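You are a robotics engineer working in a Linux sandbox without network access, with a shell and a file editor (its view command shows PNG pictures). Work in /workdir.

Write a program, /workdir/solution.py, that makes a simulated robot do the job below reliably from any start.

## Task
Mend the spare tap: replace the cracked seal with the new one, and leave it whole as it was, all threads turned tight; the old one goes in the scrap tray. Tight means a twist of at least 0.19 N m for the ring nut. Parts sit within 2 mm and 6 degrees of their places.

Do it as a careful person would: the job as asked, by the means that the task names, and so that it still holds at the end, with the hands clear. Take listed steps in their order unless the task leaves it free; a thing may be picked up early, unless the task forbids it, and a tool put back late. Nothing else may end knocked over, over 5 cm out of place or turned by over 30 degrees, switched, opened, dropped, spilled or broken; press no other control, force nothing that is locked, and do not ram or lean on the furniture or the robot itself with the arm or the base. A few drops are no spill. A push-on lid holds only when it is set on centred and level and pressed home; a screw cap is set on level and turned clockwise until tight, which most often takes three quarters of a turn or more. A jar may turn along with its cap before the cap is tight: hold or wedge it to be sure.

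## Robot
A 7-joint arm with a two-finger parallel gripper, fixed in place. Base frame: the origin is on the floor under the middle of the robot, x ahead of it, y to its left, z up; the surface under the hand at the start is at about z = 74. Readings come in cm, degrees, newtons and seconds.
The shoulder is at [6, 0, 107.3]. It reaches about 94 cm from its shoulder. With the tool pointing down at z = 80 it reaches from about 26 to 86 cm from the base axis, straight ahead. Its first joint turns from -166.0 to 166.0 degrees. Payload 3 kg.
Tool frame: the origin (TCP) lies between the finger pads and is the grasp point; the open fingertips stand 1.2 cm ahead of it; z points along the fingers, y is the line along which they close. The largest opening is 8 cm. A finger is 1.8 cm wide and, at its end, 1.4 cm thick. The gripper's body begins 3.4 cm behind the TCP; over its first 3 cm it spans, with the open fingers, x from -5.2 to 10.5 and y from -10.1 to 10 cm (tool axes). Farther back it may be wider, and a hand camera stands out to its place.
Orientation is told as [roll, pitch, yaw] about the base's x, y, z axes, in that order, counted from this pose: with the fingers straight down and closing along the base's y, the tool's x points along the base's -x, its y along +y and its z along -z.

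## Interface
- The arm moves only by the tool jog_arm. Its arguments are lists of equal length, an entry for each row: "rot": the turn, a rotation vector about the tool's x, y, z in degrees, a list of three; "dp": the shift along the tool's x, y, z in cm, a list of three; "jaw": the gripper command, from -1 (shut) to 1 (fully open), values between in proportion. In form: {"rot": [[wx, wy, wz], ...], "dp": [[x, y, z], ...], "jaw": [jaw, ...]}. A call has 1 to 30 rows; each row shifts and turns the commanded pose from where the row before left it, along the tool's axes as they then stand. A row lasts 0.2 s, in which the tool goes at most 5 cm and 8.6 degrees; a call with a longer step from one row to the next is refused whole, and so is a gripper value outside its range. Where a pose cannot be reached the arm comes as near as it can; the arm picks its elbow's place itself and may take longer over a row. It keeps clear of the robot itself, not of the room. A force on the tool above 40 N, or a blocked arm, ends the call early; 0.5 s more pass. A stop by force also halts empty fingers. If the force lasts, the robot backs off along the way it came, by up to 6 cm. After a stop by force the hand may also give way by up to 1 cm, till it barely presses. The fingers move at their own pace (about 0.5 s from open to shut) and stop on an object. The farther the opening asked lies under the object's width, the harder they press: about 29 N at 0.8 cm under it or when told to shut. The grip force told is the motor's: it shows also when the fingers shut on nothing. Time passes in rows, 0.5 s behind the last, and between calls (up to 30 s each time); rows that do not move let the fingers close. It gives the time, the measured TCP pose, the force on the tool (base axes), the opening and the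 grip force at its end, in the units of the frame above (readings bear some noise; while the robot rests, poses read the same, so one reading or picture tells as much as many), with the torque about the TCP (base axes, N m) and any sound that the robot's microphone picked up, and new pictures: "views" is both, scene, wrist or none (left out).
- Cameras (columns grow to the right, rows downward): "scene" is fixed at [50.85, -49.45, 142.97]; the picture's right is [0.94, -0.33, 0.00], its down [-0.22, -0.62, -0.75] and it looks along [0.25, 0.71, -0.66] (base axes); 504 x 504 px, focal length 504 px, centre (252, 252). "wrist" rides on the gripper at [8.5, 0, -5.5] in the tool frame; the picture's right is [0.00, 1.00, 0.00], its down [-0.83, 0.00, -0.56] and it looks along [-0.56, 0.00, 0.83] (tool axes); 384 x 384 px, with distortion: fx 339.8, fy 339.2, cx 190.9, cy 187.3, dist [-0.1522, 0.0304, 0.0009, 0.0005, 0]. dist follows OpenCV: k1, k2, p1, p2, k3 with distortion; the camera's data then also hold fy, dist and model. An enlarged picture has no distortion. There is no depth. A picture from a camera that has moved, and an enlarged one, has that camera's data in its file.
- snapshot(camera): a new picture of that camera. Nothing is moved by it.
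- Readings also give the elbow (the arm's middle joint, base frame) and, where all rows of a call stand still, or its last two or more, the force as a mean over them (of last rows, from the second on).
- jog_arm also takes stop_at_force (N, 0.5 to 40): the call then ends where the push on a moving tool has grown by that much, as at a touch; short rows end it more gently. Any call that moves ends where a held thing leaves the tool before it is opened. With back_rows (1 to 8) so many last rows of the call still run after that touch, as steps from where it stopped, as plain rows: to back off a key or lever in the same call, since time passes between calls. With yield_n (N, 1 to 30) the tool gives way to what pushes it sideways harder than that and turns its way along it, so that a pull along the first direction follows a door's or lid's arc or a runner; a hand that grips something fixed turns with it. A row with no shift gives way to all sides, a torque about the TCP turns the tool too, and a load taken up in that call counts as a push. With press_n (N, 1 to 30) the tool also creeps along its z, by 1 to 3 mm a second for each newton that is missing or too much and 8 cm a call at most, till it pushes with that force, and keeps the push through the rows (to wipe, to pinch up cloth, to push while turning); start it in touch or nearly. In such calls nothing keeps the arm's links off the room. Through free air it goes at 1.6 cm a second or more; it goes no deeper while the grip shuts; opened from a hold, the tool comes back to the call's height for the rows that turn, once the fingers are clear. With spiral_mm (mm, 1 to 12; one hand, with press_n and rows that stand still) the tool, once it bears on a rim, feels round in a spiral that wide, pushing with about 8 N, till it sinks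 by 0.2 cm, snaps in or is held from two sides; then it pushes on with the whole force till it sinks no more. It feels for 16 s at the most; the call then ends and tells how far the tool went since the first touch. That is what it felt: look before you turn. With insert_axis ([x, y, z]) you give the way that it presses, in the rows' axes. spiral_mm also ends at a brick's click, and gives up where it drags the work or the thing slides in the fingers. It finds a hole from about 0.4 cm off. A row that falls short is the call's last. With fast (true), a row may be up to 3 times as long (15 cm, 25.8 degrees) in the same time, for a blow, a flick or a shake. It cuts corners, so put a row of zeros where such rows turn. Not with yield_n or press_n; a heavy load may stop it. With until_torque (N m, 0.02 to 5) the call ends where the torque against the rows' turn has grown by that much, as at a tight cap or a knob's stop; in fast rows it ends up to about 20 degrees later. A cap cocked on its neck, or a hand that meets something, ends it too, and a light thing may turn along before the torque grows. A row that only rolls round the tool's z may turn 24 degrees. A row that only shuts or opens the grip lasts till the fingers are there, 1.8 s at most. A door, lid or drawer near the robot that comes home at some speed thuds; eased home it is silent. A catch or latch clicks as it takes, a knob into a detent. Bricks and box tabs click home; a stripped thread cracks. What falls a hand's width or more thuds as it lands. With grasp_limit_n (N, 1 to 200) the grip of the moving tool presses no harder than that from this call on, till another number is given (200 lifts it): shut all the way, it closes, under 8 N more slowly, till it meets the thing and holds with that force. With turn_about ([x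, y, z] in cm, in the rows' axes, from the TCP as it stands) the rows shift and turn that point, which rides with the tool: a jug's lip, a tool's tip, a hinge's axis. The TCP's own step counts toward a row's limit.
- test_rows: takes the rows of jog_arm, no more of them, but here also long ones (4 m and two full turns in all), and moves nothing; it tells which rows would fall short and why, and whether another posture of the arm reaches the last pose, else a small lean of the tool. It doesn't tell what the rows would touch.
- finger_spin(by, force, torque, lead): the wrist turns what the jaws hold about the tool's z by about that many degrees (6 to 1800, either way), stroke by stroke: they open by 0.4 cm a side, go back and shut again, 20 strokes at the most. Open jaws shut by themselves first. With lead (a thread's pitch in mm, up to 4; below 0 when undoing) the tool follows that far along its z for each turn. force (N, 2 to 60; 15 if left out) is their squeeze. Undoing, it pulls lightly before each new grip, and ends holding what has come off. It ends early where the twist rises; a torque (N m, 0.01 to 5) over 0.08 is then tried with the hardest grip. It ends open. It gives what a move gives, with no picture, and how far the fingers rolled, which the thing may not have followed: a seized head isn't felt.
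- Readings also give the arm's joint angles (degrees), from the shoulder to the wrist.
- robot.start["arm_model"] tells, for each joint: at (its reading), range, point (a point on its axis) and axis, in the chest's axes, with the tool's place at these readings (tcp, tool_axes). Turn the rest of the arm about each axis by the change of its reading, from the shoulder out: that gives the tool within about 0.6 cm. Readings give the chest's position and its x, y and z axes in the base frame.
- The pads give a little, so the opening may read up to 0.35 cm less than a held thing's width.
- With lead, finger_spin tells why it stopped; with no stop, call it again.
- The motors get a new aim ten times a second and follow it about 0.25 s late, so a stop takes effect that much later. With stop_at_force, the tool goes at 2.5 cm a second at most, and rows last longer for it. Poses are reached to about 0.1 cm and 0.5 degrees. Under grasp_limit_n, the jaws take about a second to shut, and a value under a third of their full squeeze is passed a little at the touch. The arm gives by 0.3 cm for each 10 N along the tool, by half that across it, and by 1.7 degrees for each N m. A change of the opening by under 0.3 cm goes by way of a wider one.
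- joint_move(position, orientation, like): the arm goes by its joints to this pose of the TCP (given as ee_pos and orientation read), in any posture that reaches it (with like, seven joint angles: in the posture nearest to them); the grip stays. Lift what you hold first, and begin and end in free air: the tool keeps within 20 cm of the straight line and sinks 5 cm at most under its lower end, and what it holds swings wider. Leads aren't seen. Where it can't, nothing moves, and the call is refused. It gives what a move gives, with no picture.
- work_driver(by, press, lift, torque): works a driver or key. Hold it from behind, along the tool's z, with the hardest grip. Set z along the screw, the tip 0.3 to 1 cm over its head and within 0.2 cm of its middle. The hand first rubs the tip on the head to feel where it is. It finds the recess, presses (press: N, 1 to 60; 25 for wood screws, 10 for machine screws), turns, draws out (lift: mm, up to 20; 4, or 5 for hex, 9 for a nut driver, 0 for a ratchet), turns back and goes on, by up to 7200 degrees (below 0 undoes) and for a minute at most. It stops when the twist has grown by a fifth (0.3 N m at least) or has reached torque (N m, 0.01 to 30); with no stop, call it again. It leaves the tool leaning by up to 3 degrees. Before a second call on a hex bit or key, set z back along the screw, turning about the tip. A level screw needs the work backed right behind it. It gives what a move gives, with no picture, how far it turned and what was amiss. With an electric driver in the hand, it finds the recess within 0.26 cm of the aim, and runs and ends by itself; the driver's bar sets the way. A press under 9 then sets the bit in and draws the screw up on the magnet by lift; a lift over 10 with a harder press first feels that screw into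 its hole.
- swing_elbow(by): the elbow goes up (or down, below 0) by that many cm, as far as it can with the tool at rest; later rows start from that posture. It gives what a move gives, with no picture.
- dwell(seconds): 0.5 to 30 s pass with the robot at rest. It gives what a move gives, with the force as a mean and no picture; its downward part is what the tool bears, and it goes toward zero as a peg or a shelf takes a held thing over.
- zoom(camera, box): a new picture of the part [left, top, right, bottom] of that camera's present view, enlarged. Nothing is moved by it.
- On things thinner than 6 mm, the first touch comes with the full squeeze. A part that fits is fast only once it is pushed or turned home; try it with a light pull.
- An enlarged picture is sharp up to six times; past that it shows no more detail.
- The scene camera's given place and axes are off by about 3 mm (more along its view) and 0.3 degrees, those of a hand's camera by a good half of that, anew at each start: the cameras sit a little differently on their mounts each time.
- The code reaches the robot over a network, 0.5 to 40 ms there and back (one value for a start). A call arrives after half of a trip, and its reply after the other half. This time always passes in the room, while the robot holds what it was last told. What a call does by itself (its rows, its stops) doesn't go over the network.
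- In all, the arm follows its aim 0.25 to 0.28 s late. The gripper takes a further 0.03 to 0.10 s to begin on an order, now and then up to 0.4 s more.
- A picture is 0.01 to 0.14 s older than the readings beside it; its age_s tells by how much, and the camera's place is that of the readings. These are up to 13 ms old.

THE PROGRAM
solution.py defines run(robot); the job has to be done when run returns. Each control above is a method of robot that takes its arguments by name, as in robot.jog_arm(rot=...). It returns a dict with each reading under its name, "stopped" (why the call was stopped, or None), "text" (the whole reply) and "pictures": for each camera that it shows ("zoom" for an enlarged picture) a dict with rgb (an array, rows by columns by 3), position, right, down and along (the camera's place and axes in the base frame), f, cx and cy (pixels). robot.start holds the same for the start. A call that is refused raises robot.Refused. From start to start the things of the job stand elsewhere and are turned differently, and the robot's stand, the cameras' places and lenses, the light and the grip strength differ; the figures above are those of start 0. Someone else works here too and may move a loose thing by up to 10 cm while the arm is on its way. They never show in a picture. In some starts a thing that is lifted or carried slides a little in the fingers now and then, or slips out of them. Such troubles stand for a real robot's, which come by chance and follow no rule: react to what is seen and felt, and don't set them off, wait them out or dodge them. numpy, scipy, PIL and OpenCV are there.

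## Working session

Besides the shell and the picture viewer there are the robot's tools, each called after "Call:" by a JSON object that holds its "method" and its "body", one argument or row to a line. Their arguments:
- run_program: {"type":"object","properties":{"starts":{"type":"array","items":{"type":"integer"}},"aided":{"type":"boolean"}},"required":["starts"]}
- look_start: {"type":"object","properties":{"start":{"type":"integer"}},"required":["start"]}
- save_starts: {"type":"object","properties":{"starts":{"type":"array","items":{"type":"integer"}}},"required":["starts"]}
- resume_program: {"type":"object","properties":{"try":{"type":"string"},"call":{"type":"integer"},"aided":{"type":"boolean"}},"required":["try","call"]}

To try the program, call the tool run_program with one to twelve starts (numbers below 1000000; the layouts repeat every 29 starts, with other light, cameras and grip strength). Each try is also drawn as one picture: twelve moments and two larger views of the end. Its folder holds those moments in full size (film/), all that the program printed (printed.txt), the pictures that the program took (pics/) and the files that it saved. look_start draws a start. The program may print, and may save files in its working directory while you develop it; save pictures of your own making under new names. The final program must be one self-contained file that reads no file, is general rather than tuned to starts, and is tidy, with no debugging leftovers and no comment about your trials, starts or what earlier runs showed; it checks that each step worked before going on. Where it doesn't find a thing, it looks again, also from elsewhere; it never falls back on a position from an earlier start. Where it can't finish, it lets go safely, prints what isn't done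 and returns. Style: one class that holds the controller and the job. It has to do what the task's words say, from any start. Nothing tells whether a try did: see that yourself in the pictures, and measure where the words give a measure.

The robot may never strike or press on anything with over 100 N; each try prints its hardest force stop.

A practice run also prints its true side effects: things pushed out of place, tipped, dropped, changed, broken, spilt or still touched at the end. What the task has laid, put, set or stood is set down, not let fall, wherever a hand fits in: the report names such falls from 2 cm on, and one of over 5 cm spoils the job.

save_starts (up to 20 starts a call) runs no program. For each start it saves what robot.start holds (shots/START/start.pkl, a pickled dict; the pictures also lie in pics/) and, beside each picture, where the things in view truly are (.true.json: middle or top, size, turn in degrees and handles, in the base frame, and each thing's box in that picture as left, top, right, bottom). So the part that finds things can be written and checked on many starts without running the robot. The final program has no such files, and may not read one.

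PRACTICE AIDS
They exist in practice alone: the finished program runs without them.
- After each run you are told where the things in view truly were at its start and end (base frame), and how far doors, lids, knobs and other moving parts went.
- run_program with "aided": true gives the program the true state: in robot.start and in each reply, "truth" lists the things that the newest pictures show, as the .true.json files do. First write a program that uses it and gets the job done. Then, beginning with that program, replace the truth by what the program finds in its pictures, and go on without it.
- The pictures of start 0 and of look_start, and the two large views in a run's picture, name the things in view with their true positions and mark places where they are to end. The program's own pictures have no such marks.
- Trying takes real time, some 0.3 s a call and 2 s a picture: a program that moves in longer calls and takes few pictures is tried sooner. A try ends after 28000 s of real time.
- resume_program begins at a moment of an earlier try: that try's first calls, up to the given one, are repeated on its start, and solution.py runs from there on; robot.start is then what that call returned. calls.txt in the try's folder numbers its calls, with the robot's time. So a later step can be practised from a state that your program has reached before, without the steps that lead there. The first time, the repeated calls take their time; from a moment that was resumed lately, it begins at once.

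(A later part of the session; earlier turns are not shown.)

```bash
        found = search_outline(view, edges, pose, LEVEL, (reach, reach, rise, 0, 0, 0), (0.1, 0.1, 0.1, 0, 0, 0))[0]
        found, share = fit_outline([view], edges, found, LEVEL, (0.1, 0.1, 0.1 * (rise > 0), 0, 0, 0))
        if share < (0.3 if rise and 'seal' in name else 0.45) or not self.right_colour(name, view, found):
            return None
        return found

    def floor_under(self, point):
        """The height of what a loose part lies on at that place."""
        for name, half, height in (('body', (6, 8), PLATE_TOP), ('tray', (6.5, 5.5), 0.4)):
            origin, axes = self.poses[name]
            if np.all(abs((point - origin) @ axes)[:2] < half):
                return self.table + height
        return self.table

    def search(self, name, views, centre, reach):
        """The rough pose of a loose part within reach of centre in some wide views, or None."""
        part = PARTS[name]
        for view in views:
            start = at_height(centre, self.table), LEVEL
            step = 0.25 if reach < 25 else 0.4
            for pose in search_outline(view, part['edges'][::2], start, LEVEL, (reach, reach, 0, 0, 0, 0), (step, step, 0, 0, 0, 0), 6):
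                if self.right_colour(name, view, pose):
                    return pose
        return None

    def hunt(self, name):
        """Looks for a part that is not where it was, from ever higher and other sides."""
        last = self.poses[name][0]
        tap = self.poses['body'][0]
        for centre, distance, swing in ((last, 34, 20), (last, 45, 70), (tap, 48, -30), (self.poses['tray'][0], 48, 20)):
            centre = at_height(centre, self.table)
            self.look_from(centre, distance, swing)
            start, reach = (centre, LEVEL), 0.5 * distance
            wide = self.photo()
            for pose in search_outline(wide, PARTS[name]['edges'][::2], start, LEVEL,
                                       (reach, reach, 0, 0, 0, 0), (reach / 70, reach / 70, 0, 0, 0, 0), 6):
                others = [self.poses[other][0] for other in PARTS if other != name and other in self.poses]
                if self.right_colour(name, wide, pose) and min(np.linalg.norm(pose[0] - o) for o in others) > 2:
                    pose = at_height(pose[0], self.floor_under(pose[0])), self.poses[name][1]
                    found = self.recognise(name, self.close_up(pose[0] + UP, 5), pose)
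                    if found:
                        self.poses[name] = found
                        if name == 'spout':
                            self.aim_pipe(wide, 180)
                        return
        raise RuntimeError(f'the {name} is not to be seen')

    def aim_pipe(self, view, reach):
        """Measures which way the spout points, within reach degrees of what was thought."""
        pose = search_outline(view, PIPE, self.poses['spout'], LEVEL, (0, 0, 0, 0, 0, reach), (0.1, 0, 0, 0, 0, 1))[0]
        self.poses['spout'] = fit_outline([view], PIPE, pose, LEVEL, (0, 0, 0, 0, 0, 1))[0]

    def confirm(self, name):
        """Whether a loose part is seen near where it should be; its pose is then brought up to date."""
        view = self.close_up(self.poses[name][0] + BOXES[name][0][3] * UP, 5)
        found = self.recognise(name, view, self.poses[name])
        if found:
            self.poses[name] = found
            if name == 'spout':
                self.aim_pipe(view, 25)
        return bool(found)

    def seen_on_tap(self, name):
        """Whether a part is the topmost on the tap; its pose is then brought up to date."""
        azimuth = {'lever': azimuth_of(self.poses['body'][1][:, 0]) + 180,
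                   'nut': self.bearing(self.poses['body'][0]) + 45}.get(name)
        view = self.inspect_tap(azimuth)
        origin, axes = self.seat(name)
        if 'seal' in name:
            view = self.close_up(origin + UP, 4.5)
        found = self.recognise(name, view, (origin + 0.6 * UP * (name != 'lever'), axes), 0.1, 0.9)
        if found:
            self.poses[name] = found
        return bool(found)

    # ---- handling

    def grasp(self, name, p, R, without):
        """Comes straight down on a part and shuts the fingers on it."""
        self.open(8 if self.on_tap(name) and 'seal' in name else self.opening(name))
        gap = 1.5 if self.clearance(p, R, self.width, without) > 2 else 9
        self.move(p + min(self.p[2] - p[2], gap + BOXES[name][0][3]) * UP, R)
        self.settle(at_height(p, self.p[2]), R)
        if self.feel(p, R, 8) and self.p[2] > p[2] + 0.2:
            raise RuntimeError(f'the hand met something on its way down to the {name}')
        self.settle(p, R)
        self.squeeze(PARTS[name]['squeeze'])
        self.take_hold(name)

    def take_hold(self, name):
        if abs(self.width - PARTS[name]['width']) > 0.35:
            raise RuntimeError(f'the fingers shut to {self.width:.1f} cm instead of on the {name}')
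        origin, axes = self.poses[name]
        if name != 'lever':
            axes = turn('z', azimuth_of(self.R[:, 1]) - 90)
        self.held, self.in_hand = name, (self.R.T @ (origin - self.p) * (1, 0, 1), self.R.T @ axes)

    def measure_hold(self, resting=False):
        """Sees how the held part sits in the fingers; a resting one is known to be level and at its height."""
        name, pose = self.held, self.held_pose()
        edges = np.r_[DOTS, HANDLE] if name == 'lever' else PARTS[name]['edges']
        view = self.photo() if name in ('lever', 'spout') else self.close_up(pose[0] + UP, 3.6)
        frame = turn('z', azimuth_of(self.R[:, 1]) - 90)
        reach = (0.8, 0.1, 0, 0, 0, 0) if resting else (0.8, 0, 1.0, 0, 15, 0)
        found = search_outline(view, edges, pose, frame, reach, (0.1, 0.1, 0.1, 0, 3, 0))[0]
        spread = (0.2, 0.1, 0, 0, 0, 0) if resting else (0.1, 0.05, 0.3, 0.5, 2, 0)
        found, share = fit_outline([view], edges, found, frame, spread)
        if share < 0.35:
            raise RuntimeError(f'the {name} is not seen as it should sit in the fingers')
        self.in_hand = self.R.T @ (found[0] - self.p), self.R.T @ found[1]

    def pick_up(self, name):
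        """Takes a loose part from wherever it lies now."""
        for _ in range(4):
            p, R = self.table_grip(name)
            self.open(self.opening(name))
            self.travel(p + 8 * UP, R)
            before = self.poses[name][0]
            if not self.confirm(name):
                self.hunt(name)
                continue
            if name in ('lever', 'spout') or np.linalg.norm(self.poses[name][0] - before) > 1:
                p, near = self.table_grip(name)
                if angle_between(near, R) > 25:
                    continue
                R = near
            else:
                p = p + self.poses[name][0] - before
            self.grasp(name, p, R, (name,))
            self.measure_hold(resting=True)
            return
        raise RuntimeError(f'the {name} was not found again')

    def lift_off(self):
        """Draws the held part straight up until it is clear of the stem."""
        lift = self.table + STEM_TOP + 1 - self.held_pose()[0][2]
        if lift > 0 and self.feel(self.p + lift * UP, self.R, 9):
            raise RuntimeError(f'the {self.held} sticks on the tap')

    def release(self, opening):
        """Opens the fingers and draws the hand up."""
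        name, self.poses[self.held] = self.held, self.held_pose()
        self.open(opening)
        self.rest(1)
        self.move(self.p + 2.5 * UP, self.R, 1.5)
        self.move(self.p + 5.5 * UP, self.R, rest=2)
        return name

    def park(self):
        """Sets the held part down on a free place of the table."""
        for _ in range(3):
            spot, axes = self.parking_place()
            p, R = self.tool_for((spot, axes))
            self.travel(p + 6 * UP, R)
            self.measure_hold()
            p, R = self.tool_for((spot, axes))
            if not self.feel(p + 0.8 * UP, R, 5) and self.feel(p - 0.8 * UP, R, 4, 0.15):
                break
            self.strange = fill_hull(self.strange, spot + circle(6, 0)[:, 0], 11)
        else:
            raise RuntimeError(f'no free place was found for the {self.held}')
        name = self.release(self.opening(self.held))
        self.poses[name] = at_height(self.poses[name][0], self.table), axes
        if not self.confirm(name):
            self.hunt(name)

    def lower_onto_tap(self, axes, depth):
        """Threads the held part over the shaft until its underside is depth over the table, or
        rests on something that near to it. Where it catches, it is tried a little to the side."""
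        part = PARTS[self.held]

        def tool_at(height, aside=(0, 0)):
            return self.tool_for((self.poses['body'][0] + axes @ (*aside, height), axes))

        self.travel(*tool_at(STEM_TOP + 2))
        self.measure_hold()
        self.settle(*tool_at(STEM_TOP + 1))
        if part['entry'] < STEM_TOP and self.feel(*tool_at(part['entry'] + 0.6), 6, 0.4):
            raise RuntimeError(f'the {self.held} met the top of the tap')
        for aside in NUDGES:
            self.settle(*tool_at(part['entry'] + 0.4, aside))
            if not self.feel(*tool_at(max(depth, part['entry'] - 2), aside), 5, 0.15) and depth < part['entry'] - 2:
                self.settle(*tool_at(part['entry'] - 2, aside))
                self.feel(*tool_at(depth, aside), 7, 0.4)
            if self.held_pose()[0][2] < self.table + depth + 0.3:
                return
            self.move(*tool_at(part['entry'] + 0.6, aside), 1.0)
            self.measure_hold()
        raise RuntimeError(f'the {self.held} does not go down on the tap')

    def press_home(self, force):
        """Sets the held part, which is just over its seat, firmly down on it."""
        seat = self.seat(self.held)[0][2]
        for _ in range(2):
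            self.feel(self.p - (self.held_pose()[0][2] - seat + 0.5) * UP, self.R, force, 0.12)
            if self.held_pose()[0][2] < seat + 0.2:
                return
        raise RuntimeError(f'the {self.held} stands proud of its seat')

    # ---- the nut

    def twist(self, angle, lead=PITCH, step=24, **options):
        """Rolls the tool, clockwise from above if angle is positive, following a thread."""
        count = max(1, int(np.ceil(abs(angle) / step)))
        return self.jog([(0, 0, angle / count)] * count, [(0, 0, lead * angle / count / 360)] * count, **options)

    def roll_of_hand(self):
        """The hand's turn from the arm's bearing, counted through the wrist's own range."""
        return wrap(azimuth_of(self.R[:, 1]) - 90 - self.bearing(self.p) - sum(STROKE) / 2) + sum(STROKE) / 2

    def regrip_nut(self, roll, force):
        """Opens, rolls the hand to a new turn and takes the nut again."""
        self.open(5.9)
        self.twist(self.roll_of_hand() - roll, lead=0)
        nut = self.poses['nut'][0]
        self.settle(at_height(nut, max(nut[2], self.seat('nut')[0][2]) + PARTS['nut']['grasp'][2]), hand(self.bearing(nut) + roll))
        self.squeeze(force)
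        if abs(self.width - PARTS['nut']['width']) > 0.35:
            raise RuntimeError(f'the fingers shut to {self.width:.1f} cm instead of on the nut')

    def turn_nut(self, angle, **options):
        """Turns the gripped nut and keeps count of its height. Returns whether it went all the way."""
        before = self.roll_of_hand()
        done = self.twist(angle, **options)
        origin, axes = self.poses['nut']
        self.poses['nut'] = origin + (self.roll_of_hand() - before) / 360 * PITCH * UP, axes
        return done

    def nut_is_free(self):
        """Gives the nut a light pull."""
        p, R = self.p, self.R
        self.squeeze(25)
        self.rest()
        before = self.reply['mean force'][2]
        self.move(p + 0.3 * UP, R, 0.2, rest=3)
        if abs(self.reply['mean force'][2] - before) < 3:
            self.poses['nut'] = self.poses['nut'][0] + self.p - p, self.poses['nut'][1]
            return True
        self.move(p, R)
        return False

    def unscrew_nut(self):
        self.held = None
        for stroke in range(16):
            self.regrip_nut(STROKE[0], 200 if stroke < 2 else 15)
            if not self.turn_nut(STROKE[0] - STROKE[1]):
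                raise RuntimeError(f"the hand was stopped while undoing the nut ({self.reply['stopped']})")
            if self.poses['nut'][0][2] > self.seat('nut')[0][2] + 0.85 and self.nut_is_free():
                self.take_hold('nut')
                return
        raise RuntimeError('the nut does not come off its thread')

    def screw_on_nut(self):
        """Runs the nut down its thread and turns it tight."""
        for stroke in range(16):
            if not self.turn_nut(self.roll_of_hand() - STROKE[0], until_torque=0.12) and self.tighten_nut():
                return
            self.regrip_nut(STROKE[1], 15)
        raise RuntimeError('the nut does not come tight')

    def tighten_nut(self):
        """Turns on with the hardest grip. Returns whether the nut bore well over the twist asked for."""
        self.regrip_nut(STROKE[1] - 60, 200)
        self.rest()
        slack, borne = self.reply['torque'][2], 0
        for _ in range(14):
            self.turn_nut(6, lead=0, step=3)
            twist = self.reply['torque'][2] - slack
            borne += twist > 1.25 * TIGHT
            if twist > 2.2 * TIGHT or borne >= 5:
                return True
        return False

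    # ---- the steps of the job

    def take_off(self, name):
        """Takes the topmost part off the tap and lays it on the table."""
        if not self.on_tap(name) or not self.seen_on_tap(name):
            self.pick_up(name)
        else:
            origin, axes = self.poses[name]
            if name == 'spout':
                p, R = self.table_grip(name)
                self.travel(p + 13 * UP, R)
            else:
                R = hand(azimuth_of(self.R[:, 1]) - 90)
                p = at_height(self.poses['body'][0] + 0.1 * axes[:, 0] if name == 'lever' else origin, origin[2]) + PARTS[name]['grasp']
            self.grasp(name, p, R, ('body',))
            if name == 'nut':
                self.unscrew_nut()
            self.lift_off()
        self.park()

    def scrap_old_seal(self):
        name = 'old seal'
        if self.on_tap(name) and self.seen_on_tap(name):
            self.poses[name] = self.seat(name)
            p, R = self.shaft_grip()
            self.open()
            self.travel(p + 16 * UP, R)
            self.grasp(name, p, R, ('body',))
            self.lift_off()
        else:
            self.pick_up(name)
        for _ in range(3):
            p, R = self.tray_grip()
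            self.travel(p + 17 * UP, R)
            if self.follow_tray() < 1.5:
                break
        self.measure_hold()
        R = self.R
        p = self.poses['tray'][0] + 2.4 * UP - R @ (self.in_hand[0] + self.in_hand[1][:, 2] / 2)
        self.move(p + 5 * UP, R)
        if self.feel(p + 0.6 * UP, R, 5) or not self.feel(p - 1.8 * UP, R, 2.5, 0.15):
            raise RuntimeError('the floor of the tray was not felt where it should be')
        self.release(6.3)
        self.poses[name] = at_height(self.poses[name][0], self.table + 0.4), LEVEL
        if not self.confirm(name):
            self.hunt(name)
        if not self.in_tray(name):
            raise RuntimeError('the old seal does not lie in the tray')

    def in_tray(self, name):
        origin, axes = self.poses['tray']
        return np.all(abs((self.poses[name][0] - origin) @ axes) < (4.5, 3.5, 1.5))

    def follow_tray(self):
        """Finds the tray from where the hand is, or else from higher up. Returns how far it has moved."""
        old = self.poses['tray']
        for distance in (0, 45, 55):
            if distance:
                self.rise(self.table + distance - 12)
            view = self.photo()
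            for reach, spin in ((1.6, 12), (12, 45)):
                pose = search_outline(view, TRAY[::2], old, LEVEL, (reach, reach, 0, 0, 0, spin), (0.4, 0.4, 0, 0, 0, 4))[0]
                pose, share = fit_outline([view], TRAY, pose, LEVEL, (0.3, 0.3, 0, 0, 0, 2))
                r, g, b = sample(log_colour(view, 1), project(view, rectangle(10, 8, 1, 10)[:, 0] @ pose[1].T + pose[0])).T
                if share > 0.35 and np.mean(r - g > 0.5) > 0.55:
                    self.poses['tray'] = pose
                    return np.linalg.norm(pose[0] - old[0])
        raise RuntimeError('the scrap tray is not to be seen')

    def fit_new_seal(self):
        """The seal can be picked off the table only with a steep hand and seated only with a level
        one, so the hand swings round it, lightly held, once the shaft keeps it upright."""
        name = 'new seal'
        if not self.on_tap(name):
            self.inspect_tap()
            self.pick_up(name)
            level = self.shaft_grip()[1]
            azimuth = azimuth_of(level[:, 2])
            self.lower_onto_tap(turn('z', azimuth + 180), 9.6)
            centre = self.held_pose()[0] + UP / 2
            pivot = self.R.T @ (centre - self.p)
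            self.squeeze(4)
            for tilt in (55, 66, 78, 70):
                R = side_hand(azimuth, tilt)
                self.move(centre - R @ pivot, R, spin=4)
            self.squeeze(8)
            self.in_hand = pivot - R.T @ UP / 2, R.T @ turn('z', azimuth + 180)
            self.settle(centre - R @ pivot, R)
            self.feel(*self.tool_for((self.seat(name)[0] + 0.6 * UP, turn('z', azimuth + 180))), 6, 0.3)
            self.press_home(3)
            self.release(8)
        self.check_seated(name)

    def put_on(self, name):
        """Takes a part from the table and sets it in its seat."""
        if not self.on_tap(name):
            self.pick_up(name)
            body = self.poses['body']
            if name in ('lever', 'spout'):
                axes = body[1]
            else:
                axes = turn('z', self.bearing(body[0]) + 135) if name == 'nut' else turn('z', azimuth_of(self.R[:, 1]) - 90)
            if name == 'nut':
                self.lower_onto_tap(axes, 12.3)
                self.poses[name], self.held = self.held_pose(), None
                self.squeeze(15)
                self.screw_on_nut()
                self.take_hold(name)
            else:
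                self.lower_onto_tap(axes, PARTS[name]['seat'] + 0.3)
                self.press_home(7)
            self.release(self.opening(name))
        self.check_seated(name)

    def check_seated(self, name):
        if not self.seen_on_tap(name):
            raise RuntimeError(f'the {name} is not seen on the tap')
        if abs(self.poses[name][0][2] - self.seat(name)[0][2]) > 0.4:
            raise RuntimeError(f'the {name} is not down in its seat')

    def clear_hand(self):
        """Lays down whatever is held and lifts the open hand out of the work."""
        try:
            if self.held:
                if np.linalg.norm((self.held_pose()[0] - self.poses['body'][0])[:2]) < 2:
                    self.lift_off()
                self.park()
        except RuntimeError as trouble:
            print(f'While emptying the hand: {trouble}')
            if self.held:
                self.poses[self.held], self.held = self.held_pose(), None
                self.feel(at_height(self.p, self.table + 1.3), self.R, 4, 0.3)
        self.open(min(8.0, self.width + 2.5))
        self.line(at_height(self.p, max(self.p[2], self.table + 24)), self.R, 2.0)

    def work(self):
        steps = [('find the tap', self.find_tap), ('look the table over', self.plan_room)]
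        steps += [(f'take off the {name}', partial(self.take_off, name)) for name in ('lever', 'cover', 'nut', 'spout')]
        steps += [('put the old seal in the tray', self.scrap_old_seal), ('fit the new seal', self.fit_new_seal)]
        steps += [(f'put back the {name}', partial(self.put_on, name)) for name in ('spout', 'nut', 'cover', 'lever')]
        for index, (words, step) in enumerate(steps):
            for _ in range(ATTEMPTS):
                try:
                    step()
                    break
                except (RuntimeError, self.robot.Refused) as trouble:
                    print(f'Trying to {words}: {trouble}')
                    self.clear_hand()
            else:
                print('Not done: ' + '; '.join(words for words, _ in steps[index:]))
                return
        self.clear_hand()
        print('The tap is whole again with its new seal, and the old seal lies in the tray.')


def run(robot):
    TapMender(robot).work()
'''
s=s.replace('''    def slanted_grips(self, centre, tilt, reach):
        """Choices of a slanted hand with its TCP at reach (along the fingers' bearing, up) from centre."""
        for swing in np.arange(-165, 181, 15):
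            azimuth = self.bearing(centre) + swing
            yield abs(wrap(swing + 50)) / 100, centre + reach[0] * heading(azimuth) + reach[1] * UP, side_hand(azimuth, tilt)
''','''    def slanted_grips(self, centre, tilt, reach, swings=range(-165, 181, 15)):
        """Choices of a slanted hand with its TCP at reach (along the fingers' bearing, up) from centre."""
        bearing = self.bearing(centre)
        return [(abs(wrap(swing + 50)) / 100, centre + reach[0] * heading(bearing + swing) + reach[1] * UP,
                 side_hand(bearing + swing, tilt)) for swing in swings]
''')
s=s.replace("            if name != self.held and name not in without:\n","            if name != self.held and name not in without and not ('body' in without and self.on_tap(name)):\n")
s=s.replace("        self.strange = None ","        self.kept_free = []             # tool poses that nothing may be parked in the way of\n        self.strange = None ")
open('src/e_class.py','w').write(s)
s=open('src/a_head.py').read()
s=s.replace("import cv2\n","from functools import partial\n\nimport cv2\n").replace("from scipy.spatial","from scipy.optimize import least_squares\nfrom scipy.spatial")
s=s.replace("GRID = np.arange(-100, 110, CELL)\n","GRID = np.arange(-100, 110, CELL)\nATTEMPTS = 4                                    # at each step of the job\n")
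open('src/a_head.py','w').write(s)
s=open('src/d_parts.py').read()
s=s.replace("TIGHT = 0.19 ","LEVER_SAG = 0.18                                # how far the handle's weight tips the dots off the axis\nSTROKE = (-75, 165)                             # the hand's turns from the arm's bearing that bound a stroke\nNUDGES = [(0, 0), (0.09, 0), (-0.09, 0), (0, 0.09), (0, -0.09), (0.18, 0), (-0.18, 0), (0, 0.18), (0, -0.18)]\nTIGHT = 0.19 ").replace("(-0.21, 0, 1.56)","(-0.21, 0, 1.68)")
open('src/d_parts.py','w').write(s)
E
cat > src/dev.py <<'E'


# ================= dev instrumentation (never part of the final file)
import pickle as _pk, time as _tm
from PIL import Image as _Im
np.set_printoptions(precision=2, suppress=True, linewidth=200)
_S = dict(n=0, me=None, log=open('log.txt', 'w'), depth=0)
def L(*a):
    me = _S['me']
    print('%6.1f' % (me.reply['time_s'] if me else 0), ' ' * _S['depth'], *a, file=_S['log'], flush=True)
_fit = fit_outline
def fit_outline(views, edges, pose, frame, spread):
    out, share = _fit(views, edges, pose, frame, spread)
    v = views[0]; _S['k'] = _S.get('k', 0) + 1
    im = cv2.resize(v['rgb'], None, fx=1.5, fy=1.5, interpolation=cv2.INTER_CUBIC); px, n, sh = outline_pixels(v, edges, out)
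    for u in px[sh]: cv2.circle(im, tuple(((u + .5) * 1.5 - .5).round().astype(int).tolist()), 1, (255, 255, 0), -1)
    _Im.fromarray(im).save('o%03d.jpg' % _S['k'], quality=88)
    L('fit o%03d v%s' % (_S['k'], v.get('id')), len(edges), out[0], 'az %.1f lean %.1f share %.2f' % (azimuth_of(out[1][:, 0]), lean_of(out[1]), share))
    return out, share
NAMES = {'lever': 'tap lever', 'cover': 'cover ring', 'nut': 'ring nut', 'spout': 'glide ring', 'old seal': 'cracked seal', 'new seal': 'new seal', 'body': 'tap body', 'tray': 'scrap'}
class Dev(TapMender):
    def __init__(s, robot):
        s.truth = {}; super().__init__(robot); _S['me'] = s
    def read(s, reply):
        new = reply is not getattr(s, 'reply', None)
        super().read(reply)
        t = reply.get('truth')
        if t is not None:
            for x in (t.get('things', t) if isinstance(t, dict) else t): s.truth[x['name']] = x
        if new and reply.get('stopped'): L('STOP', s.p, reply['contact_force'], reply['torque'], s.width, reply['stopped'][:70])
        if new and reply.get('sound'): L('SOUND', reply['sound'])
    def hand_view(s, reply, kind):
        t = reply.get('truth')
        if t is not None:
            for x in (t.get('things', t) if isinstance(t, dict) else t): s.truth[x['name']] = x
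        v = super().hand_view(reply, kind); _S['n'] += 1; v['id'] = _S['n']
        _pk.dump(dict(v, tcp=s.p, R=s.R, poses=dict(s.poses), held=s.held, in_hand=s.in_hand, table=s.table, truth=dict(s.truth), mount=s.mount), open('v%03d.pkl' % _S['n'], 'wb'))
        return v
    def tr(s, name):
        x = s.truth.get(NAMES[name])
        return '' if not x else 'TRUE %s yaw %s tilt %s %s' % (x.get('centre', x.get('top')), x['yaw'], x.get('tilt'), x.get('foot_top_z', ''))
def _wrap(name, after):
    f = getattr(TapMender, name)
    def g(s, *a, **k):
        t0 = _tm.process_time(); _S['depth'] += 1
        try: r = f(s, *a, **k)
        except Exception as e:
            L('!!', name, repr(e)[:120]); raise
        finally: _S['depth'] -= 1
        m = after(s, r, *a, **k)
        if m is not None: L(name, m, '[%.1fs]' % (_tm.process_time() - t0) if _tm.process_time() - t0 > 1.5 and name not in ('take_off', 'put_on') else '')
        return r
    setattr(Dev, name, g)
_P = lambda p: '%s az %.1f' % (p[0], azimuth_of(p[1][:, 0]))
_H = lambda s: '%s pitch %.1f w %.2f' % (s.in_hand[0], np.degrees(np.arctan2(s.in_hand[1][0, 2], -s.in_hand[1][2, 2])), s.width)
_Q = lambda s: np.degrees(s.joints).round().astype(int).tolist()
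def _map(s, r):
    h = s.heights(); im = np.stack([np.clip(h * 12, 0, 255), s.bare * 90, (h > 0) * 120], -1).astype(np.uint8)
    for p, R in s.kept_free: im[cells(hand_points(8) @ R.T + p)] = 255
    _Im.fromarray(im[::-1, ::-1]).save('map%03d.png' % _S['n'])
    return [(p.round(1).tolist(), round(wrap(azimuth_of(R[:, 2]) - s.bearing(p)))) for p, R in s.kept_free]
for _n, _a in dict(
    calibrate=lambda s, r: 'mount %s table %.2f n %d rms %.2f offset %s body %s %s' % (s.mount, s.table, (len(s.calibration.fun) - 7) // 4, np.std(s.calibration.fun), s.offset, _P(s.poses['body']), s.tr('body')),
    plan_room=_map, parking_place=lambda s, r: (_map(s, r) and None, _P(r), 'clear %.1f' % s.clearance(*s.tool_for(r)))[1:],
    inspect_tap=lambda s, r, *a: _P(s.poses['body']) + ' ' + s.tr('body'),
    confirm=lambda s, r, n: '%s %s %s %s' % (n, r, _P(s.poses[n]), s.tr(n)),
    hunt=lambda s, r, n: '%s %s %s' % (n, _P(s.poses[n]), s.tr(n)),
    seen_on_tap=lambda s, r, n: '%s %s %s dz %.2f %s' % (n, r, _P(s.poses[n]), s.poses[n][0][2] - s.seat(n)[0][2], s.tr(n)),
    grasp=lambda s, r, n, p, R, w: '%s err %s F %s %s q %s clear %.1f' % (n, s.p - p, s.reply['contact_force'], _H(s), _Q(s), s.clearance(p, R, s.opening(n), w)),
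    measure_hold=lambda s, r, **k: '%s %s %s -> %s %s' % (s.held, k, _H(s), s.held_pose()[0], s.tr(s.held)),
    lower_onto_tap=lambda s, r, *a: '%s F %s q %s' % (s.held_pose()[0], s.reply['contact_force'], _Q(s)),
    press_home=lambda s, r, *a: '%s F %s' % (s.held_pose()[0], s.reply['contact_force']),
    turn_nut=lambda s, r, a, **k: '%.0f z %.2f tcp %s F %s T %s q3 %d' % (a, s.poses['nut'][0][2], s.p, s.reply['contact_force'], s.reply['torque'][2], _Q(s)[2]),
    nut_is_free=lambda s, r: r, follow_tray=lambda s, r: '%.1f %s %s' % (r, _P(s.poses['tray']), s.tr('tray')),
    swing_over=lambda s, r, *a: None if r else 'FAILED', release=lambda s, r, *a: '%s %s' % (r, s.poses[r][0]),
    take_off=lambda s, r, n: n + ' =====', put_on=lambda s, r, n: n + ' =====', scrap_old_seal=lambda s, r: '=====', fit_new_seal=lambda s, r: '=====', clear_hand=lambda s, r: '',
).items(): _wrap(_n, _a)
def run(robot):
    Dev(robot).work()
E
cat > build.sh <<'E'
#!/bin/bash
cd /workdir; cat src/a_head.py src/b_geom.py src/c_vision.py src/d_parts.py src/e_class.py > tap.py
if [ "$1" = dev ]; then cat tap.py src/dev.py $2 > solution.py; else cp tap.py solution.py; fi
python3 -m pyflakes tap.py 2>/dev/null; python3 -c "import ast;ast.parse(open('/workdir/solution.py').read())"
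E
chmod +x build.sh; ./build.sh dev; wc tap.py
cat > t14.py <<'E'
# offline: calibration design + planner on 017 survey pictures
from tap import *
from lay import *
import pickle,time
from PIL import Image
from mont import mont
np.set_printoptions(precision=3,suppress=True,linewidth=160)
class Rb: pass
ims=[]
for s in (0,2,7,8,15,25):
    rb=Rb();rb.start=start(s);m=TapMender(rb);T=truth(s);t0=time.time()
    V=[m.view(pickle.load(open(f'runs/017_start{s}/{n}.pkl','rb'))) for n in ('v2','v1','v0','v3','f0','f3')]
    tray,pl=m.spot(V[:4]);A=at_height(T['tap body']['centre'],74);t1=time.time()
    m.poses={'tray':tray,'body':(A,turn('z',T['tap body']['yaw']-90))};m.poses.update({n:m.seat(n) for n in ('old seal','spout','nut','cover','lever')});m.survey=V
    m.plan_room();t2=time.time()
    print(s,pl[0][0]-A,tray[0]-T['scrap']['top'],m.poses['new seal'][0]-T['new seal']['centre'],[(round(wrap(azimuth_of(R[:,2])-m.bearing(p))),round(float(m.clearance(p,R,7,w)),1)) for (p,R),w in zip(m.kept_free,[('body',),('tray',),('new seal',)])],'%.1f %.1f'%(t1-t0,t2-t1))
    b=m.bearing(A);o=[]
    for sw,ou,si,place in CALIBRATION_VIEWS:
        R=turn('z',b)@turn('xy',(si,-ou))@hand(sw);p=A+17.6*UP-R@place;o.append('%.1f/%.1f/%.0f'%(m.posture(p,R)[0],(hand_points(8)@R.T+p)[:,2].min(),m.clearance(p,R)))
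    print('   ',o)
    o=[]
    for n in ('lever','cover','nut','spout'):
        t0=time.time()
        p,R=m.table_grip(n) if n in('lever','spout') else (m.poses[n][0]+PARTS[n]['grasp'],hand(b+(165 if n=='nut' else 45)))
        m.p,m.R=p,R;m.joints=m.posture(p,R)[1];m.width=PARTS[n]['width'];m.take_hold(n);pose=m.parking_place();o.append('%.0f/%.1f/%.1fs'%(np.linalg.norm(pose[0]-A),m.clearance(*m.tool_for(pose)),time.time()-t0));m.poses[n]=pose;m.held=None
    print('   ',o)
    h=m.heights();im=np.stack([np.clip(h*12,0,255),m.bare*90,(h>0)*120],-1).astype(np.uint8)
    for p,R in m.kept_free: im[cells(hand_points(8)@R.T+p)]=255
    ims.append(cv2.resize(im[::-1,::-1][:290,:330].copy(),None,fx=2,fy=2,interpolation=cv2.INTER_NEAREST))
mont(ims,3,'tmp/a.png')
E
python3 t14.py
```

```text
 1285  7861 65463 tap.pyTraceback (most recent call last):
  File "/workdir/tap.py", line 516, in swing_over
    self.read(self.robot.joint_move(position=(top - self.offset).tolist(), orientation=orientation.tolist(),
              ^^^^^^^^^^^^^^^^^^^^^
AttributeError: 'Rb' object has no attribute 'joint_move'

During handling of the above exception, another exception occurred:

Traceback (most recent call last):
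  File "/workdir/t14.py", line 15, in <module>
    m.plan_room();t2=time.time()
    ~~~~~~~~~~~^^
  File "/workdir/tap.py", line 793, in plan_room
    self.hunt('new seal')
    ~~~~~~~~~^^^^^^^^^^^^
  File "/workdir/tap.py", line 887, in hunt
    self.look_from(centre, distance, swing)
    ~~~~~~~~~~~~~~^^^^^^^^^^^^^^^^^^^^^^^^^
  File "/workdir/tap.py", line 577, in look_from
    self.travel(p, R)
    ~~~~~~~~~~~^^^^^^
  File "/workdir/tap.py", line 496, in travel
    if not (self.held is None or swing > 70 and self.held != 'spout') or not self.swing_over(p, R):
                                                                             ~~~~~~~~~~~~~~~^^^^^^
  File "/workdir/tap.py", line 518, in swing_over
    except self.robot.Refused:
           ^^^^^^^^^^^^^^^^^^
AttributeError: 'Rb' object has no attribute 'Refused'
```

View /workdir/tmp/a.png

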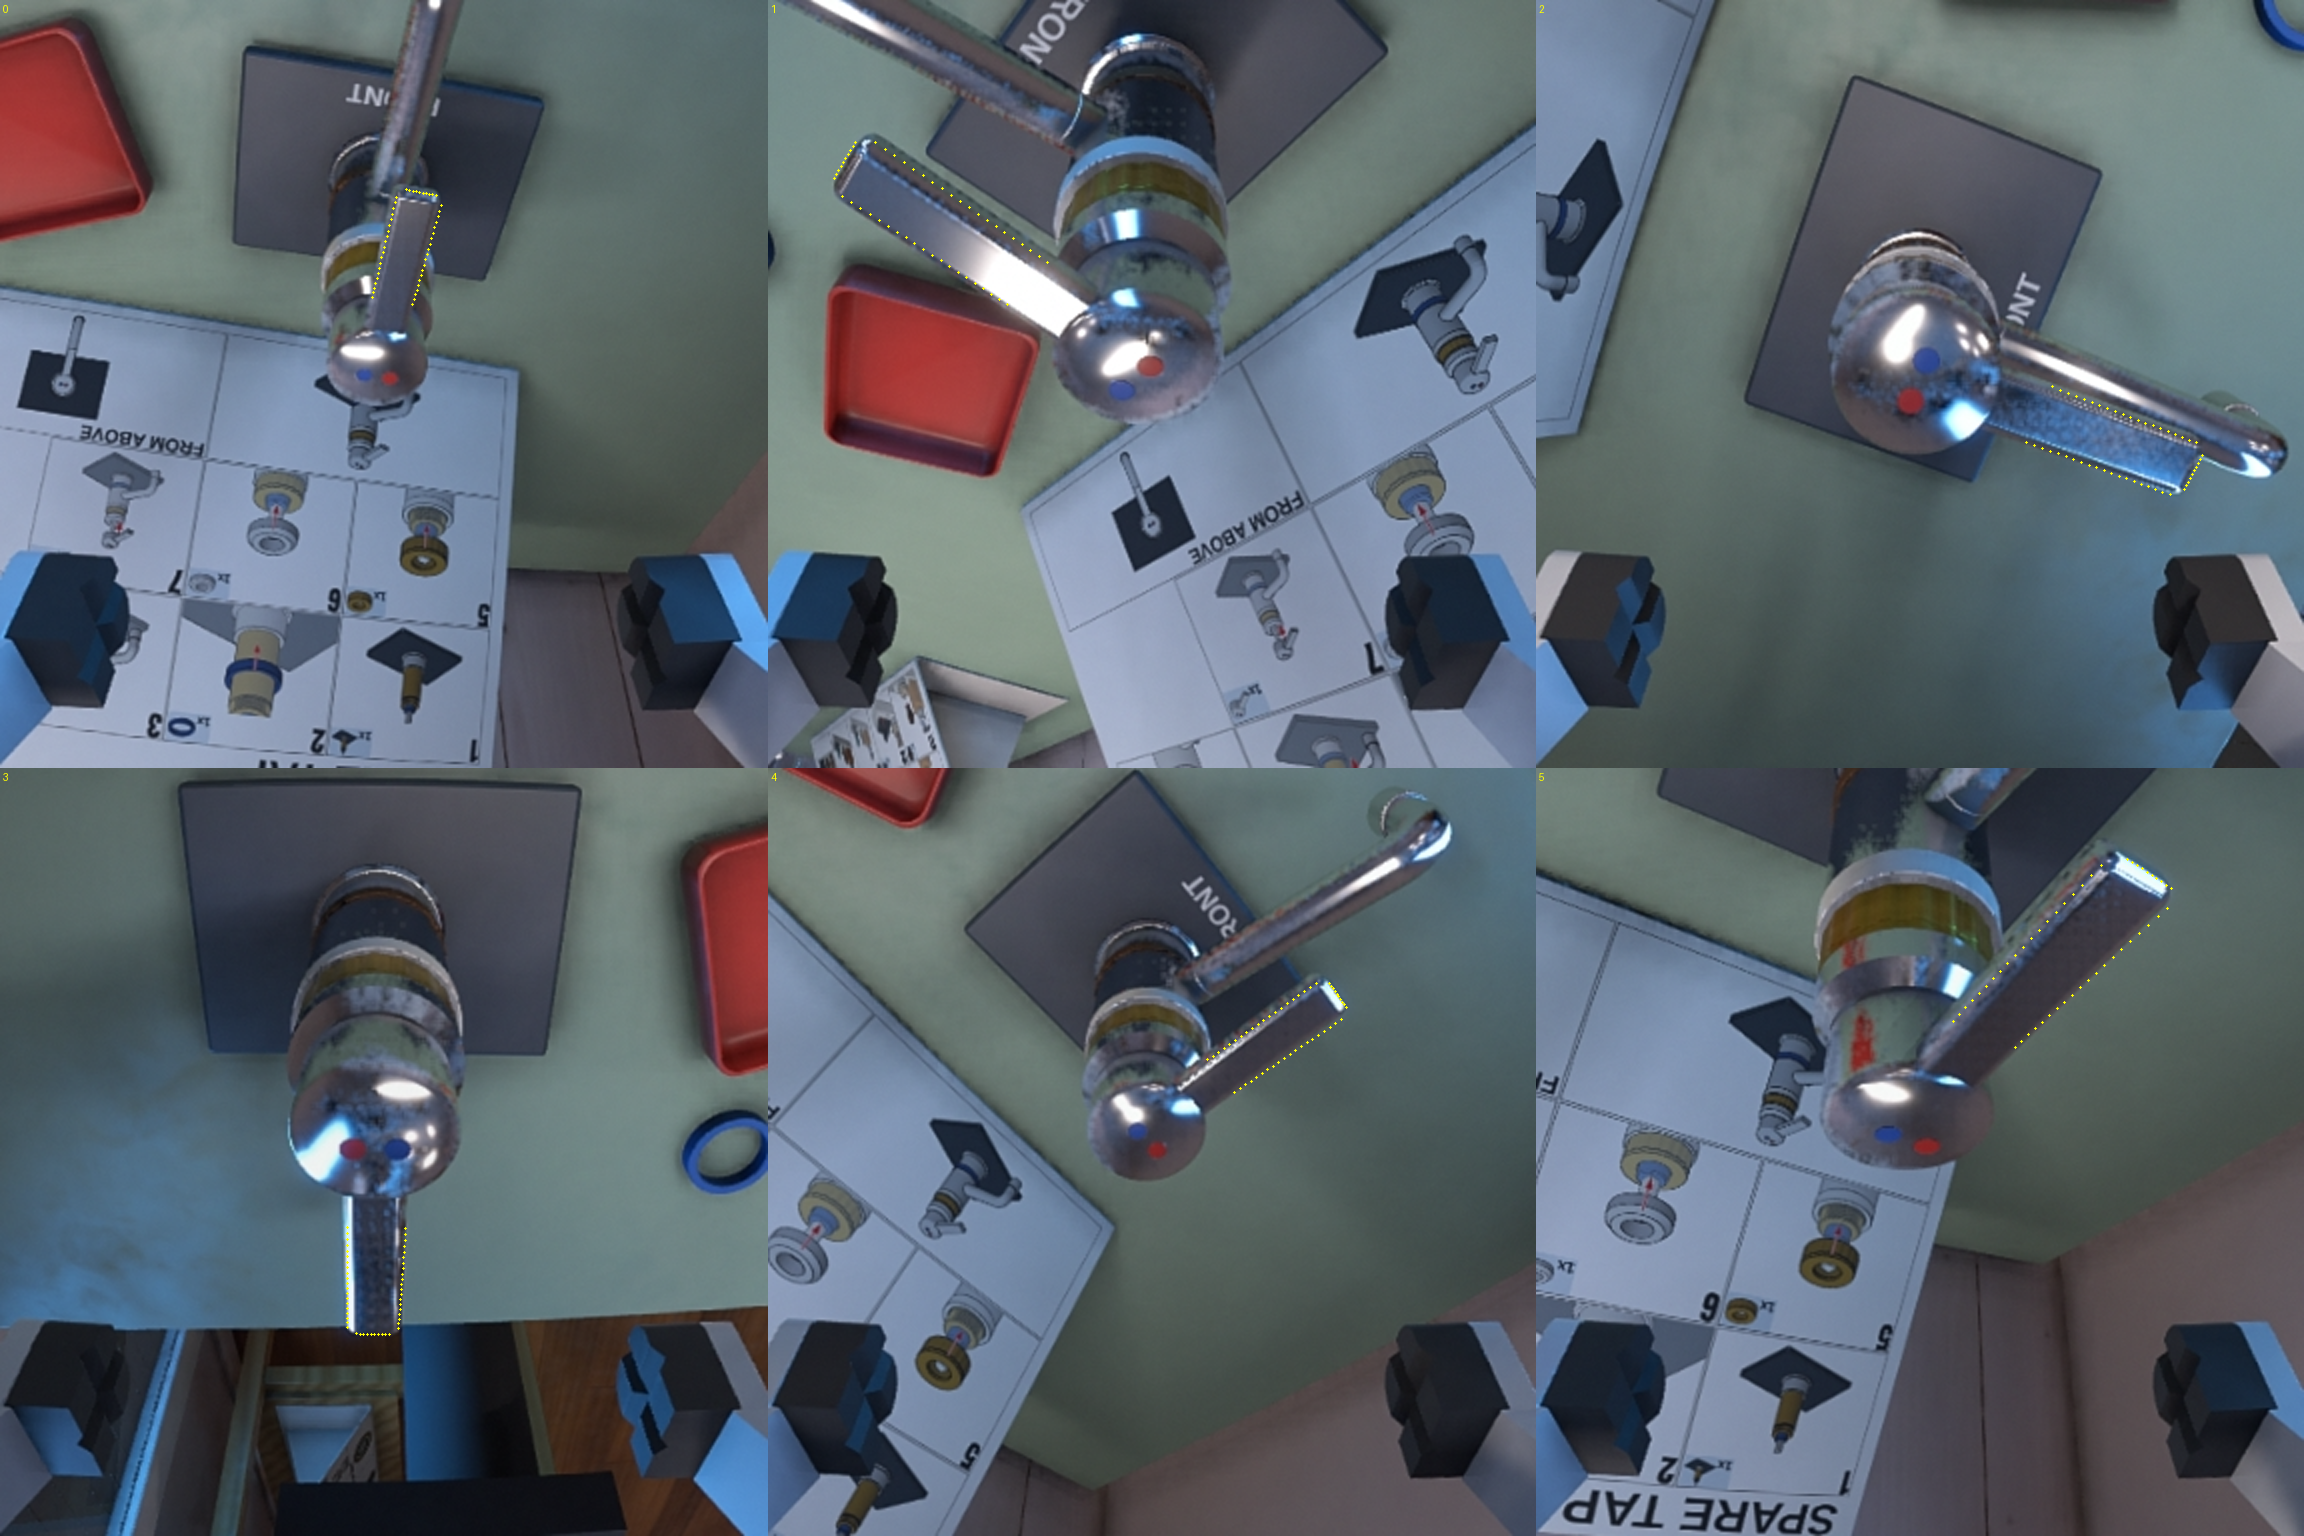

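```bash
cd /workdir && ls && wc -l src/* && cat build.sh && cat src/a_head.py src/b_geom.py
```

```text
base.py
build.sh
kin.py
lay.py
m.py
mk.sh
mont.py
pics
runs
shots
solution.py
src
start0
t1.py
t10.py
t11.py
t12.py
t13.py
t14.py
t2.py
t3.py
t4.py
t5.py
t6.py
t7.py
t8.py
t9.py
tap.py
tmp
vis.py
    4 src/a0.py
   23 src/a_head.py
   68 src/b_geom.py
  149 src/c_vision.py
  123 src/d_parts.py
   79 src/dev.py
  922 src/e_class.py
 1368 total
#!/bin/bash
cd /workdir; cat src/a_head.py src/b_geom.py src/c_vision.py src/d_parts.py src/e_class.py > tap.py
if [ "$1" = dev ]; then cat tap.py src/dev.py $2 > solution.py; else cp tap.py solution.py; fi
python3 -m pyflakes tap.py 2>/dev/null; python3 -c "import ast;ast.parse(open('/workdir/solution.py').read())"
"""Mends the spare tap: strips it down to the cracked seal, swaps the seal and builds it up again.

Lengths are in cm, angles in degrees. A pose is a pair (origin, axes) in the base frame; a part's
origin is the middle of its underside and its x runs along its handle or pipe.
"""
from functools import partial

import cv2
import numpy as np
from scipy.optimize import least_squares
from scipy.spatial.transform import Rotation

UP = np.array([0.0, 0.0, 1.0])
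LEVEL = np.eye(3)
TOOL_DOWN = np.diag([-1.0, 1.0, -1.0])
CAMERA = np.array([8.5, 0.0, -5.5])             # the hand camera's place in the tool frame
SIGHT = np.array([-0.5627, 0.0, 0.8266])        # and the way it looks
TABLE_GUESS = 74.0
CELL = 0.5                                      # of the room map
GRID = np.arange(-100, 110, CELL)
ATTEMPTS = 4                                    # at each step of the job


# ---------------------------------------------------------------- geometry

def turn(axis, degrees):
    return Rotation.from_euler(axis, degrees, degrees=True).as_matrix()


def heading(azimuth):
    return turn('z', azimuth)[:, 0]


def azimuth_of(vector):
    return np.degrees(np.arctan2(vector[1], vector[0]))


def wrap(degrees):
    return (degrees + 180) % 360 - 180


def angle_between(a, b):
    return np.degrees(Rotation.from_matrix(a.T @ b).magnitude())


def lean_of(axes):
    """How far a part's own z is from upright, in degrees."""
    return np.degrees(np.arccos(np.clip(axes[2, 2], -1, 1)))


def at_height(point, z):
    return np.array([point[0], point[1], z], float)


def hand(azimuth, tilt=0.0):
    """Tool axes: fingers down, leaned by tilt toward azimuth, the camera on the other side."""
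    return turn('z', azimuth) @ turn('y', -tilt) @ TOOL_DOWN


def side_hand(azimuth, tilt):
    """Tool axes: fingers leaned by tilt toward azimuth, the camera on top."""
    return hand(azimuth + 180, -tilt)


def displaced(pose, frame, change):
    """A pose (origin, axes) shifted by change[:3] and turned by change[3:] along frame's axes."""
    spin = Rotation.from_rotvec(change[..., 3:] @ frame.T, degrees=True).as_matrix()
    return pose[0] + change[..., :3] @ frame.T, spin @ pose[1]


def circle(radius, z, wall=0, count=40, centre=(0, 0)):
    """Edge samples (point, tangent, facing). An edge at the foot of an outer (1) or inner (-1)
    wall shows only where that wall faces the camera."""
    a = np.linspace(0, 2 * np.pi, count, endpoint=False)
    out = np.c_[np.cos(a), np.sin(a), 0 * a]
    return np.stack([out * radius + [*centre, z], np.cross(UP, out), out * wall], axis=1)


def segment(a, b, count, facing=(0, 0, 0)):
    a, b = np.array(a, float), np.array(b, float)
    points = a + np.outer((np.arange(count) + 0.5) / count, b - a)
    along = (b - a) / np.linalg.norm(b - a)
    return np.stack([points, 0 * points + along, 0 * points + facing], axis=1)


def rectangle(length, width, z, count, wall=0):
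    corners = [np.array([x * length / 2, y * width / 2, z]) for x, y in ((1, 1), (-1, 1), (-1, -1), (1, -1))]
    return np.concatenate([segment(a, b, count, wall * np.cross(b - a, UP) / np.linalg.norm(b - a))
                           for a, b in zip(corners, corners[1:] + corners[:1])])
```

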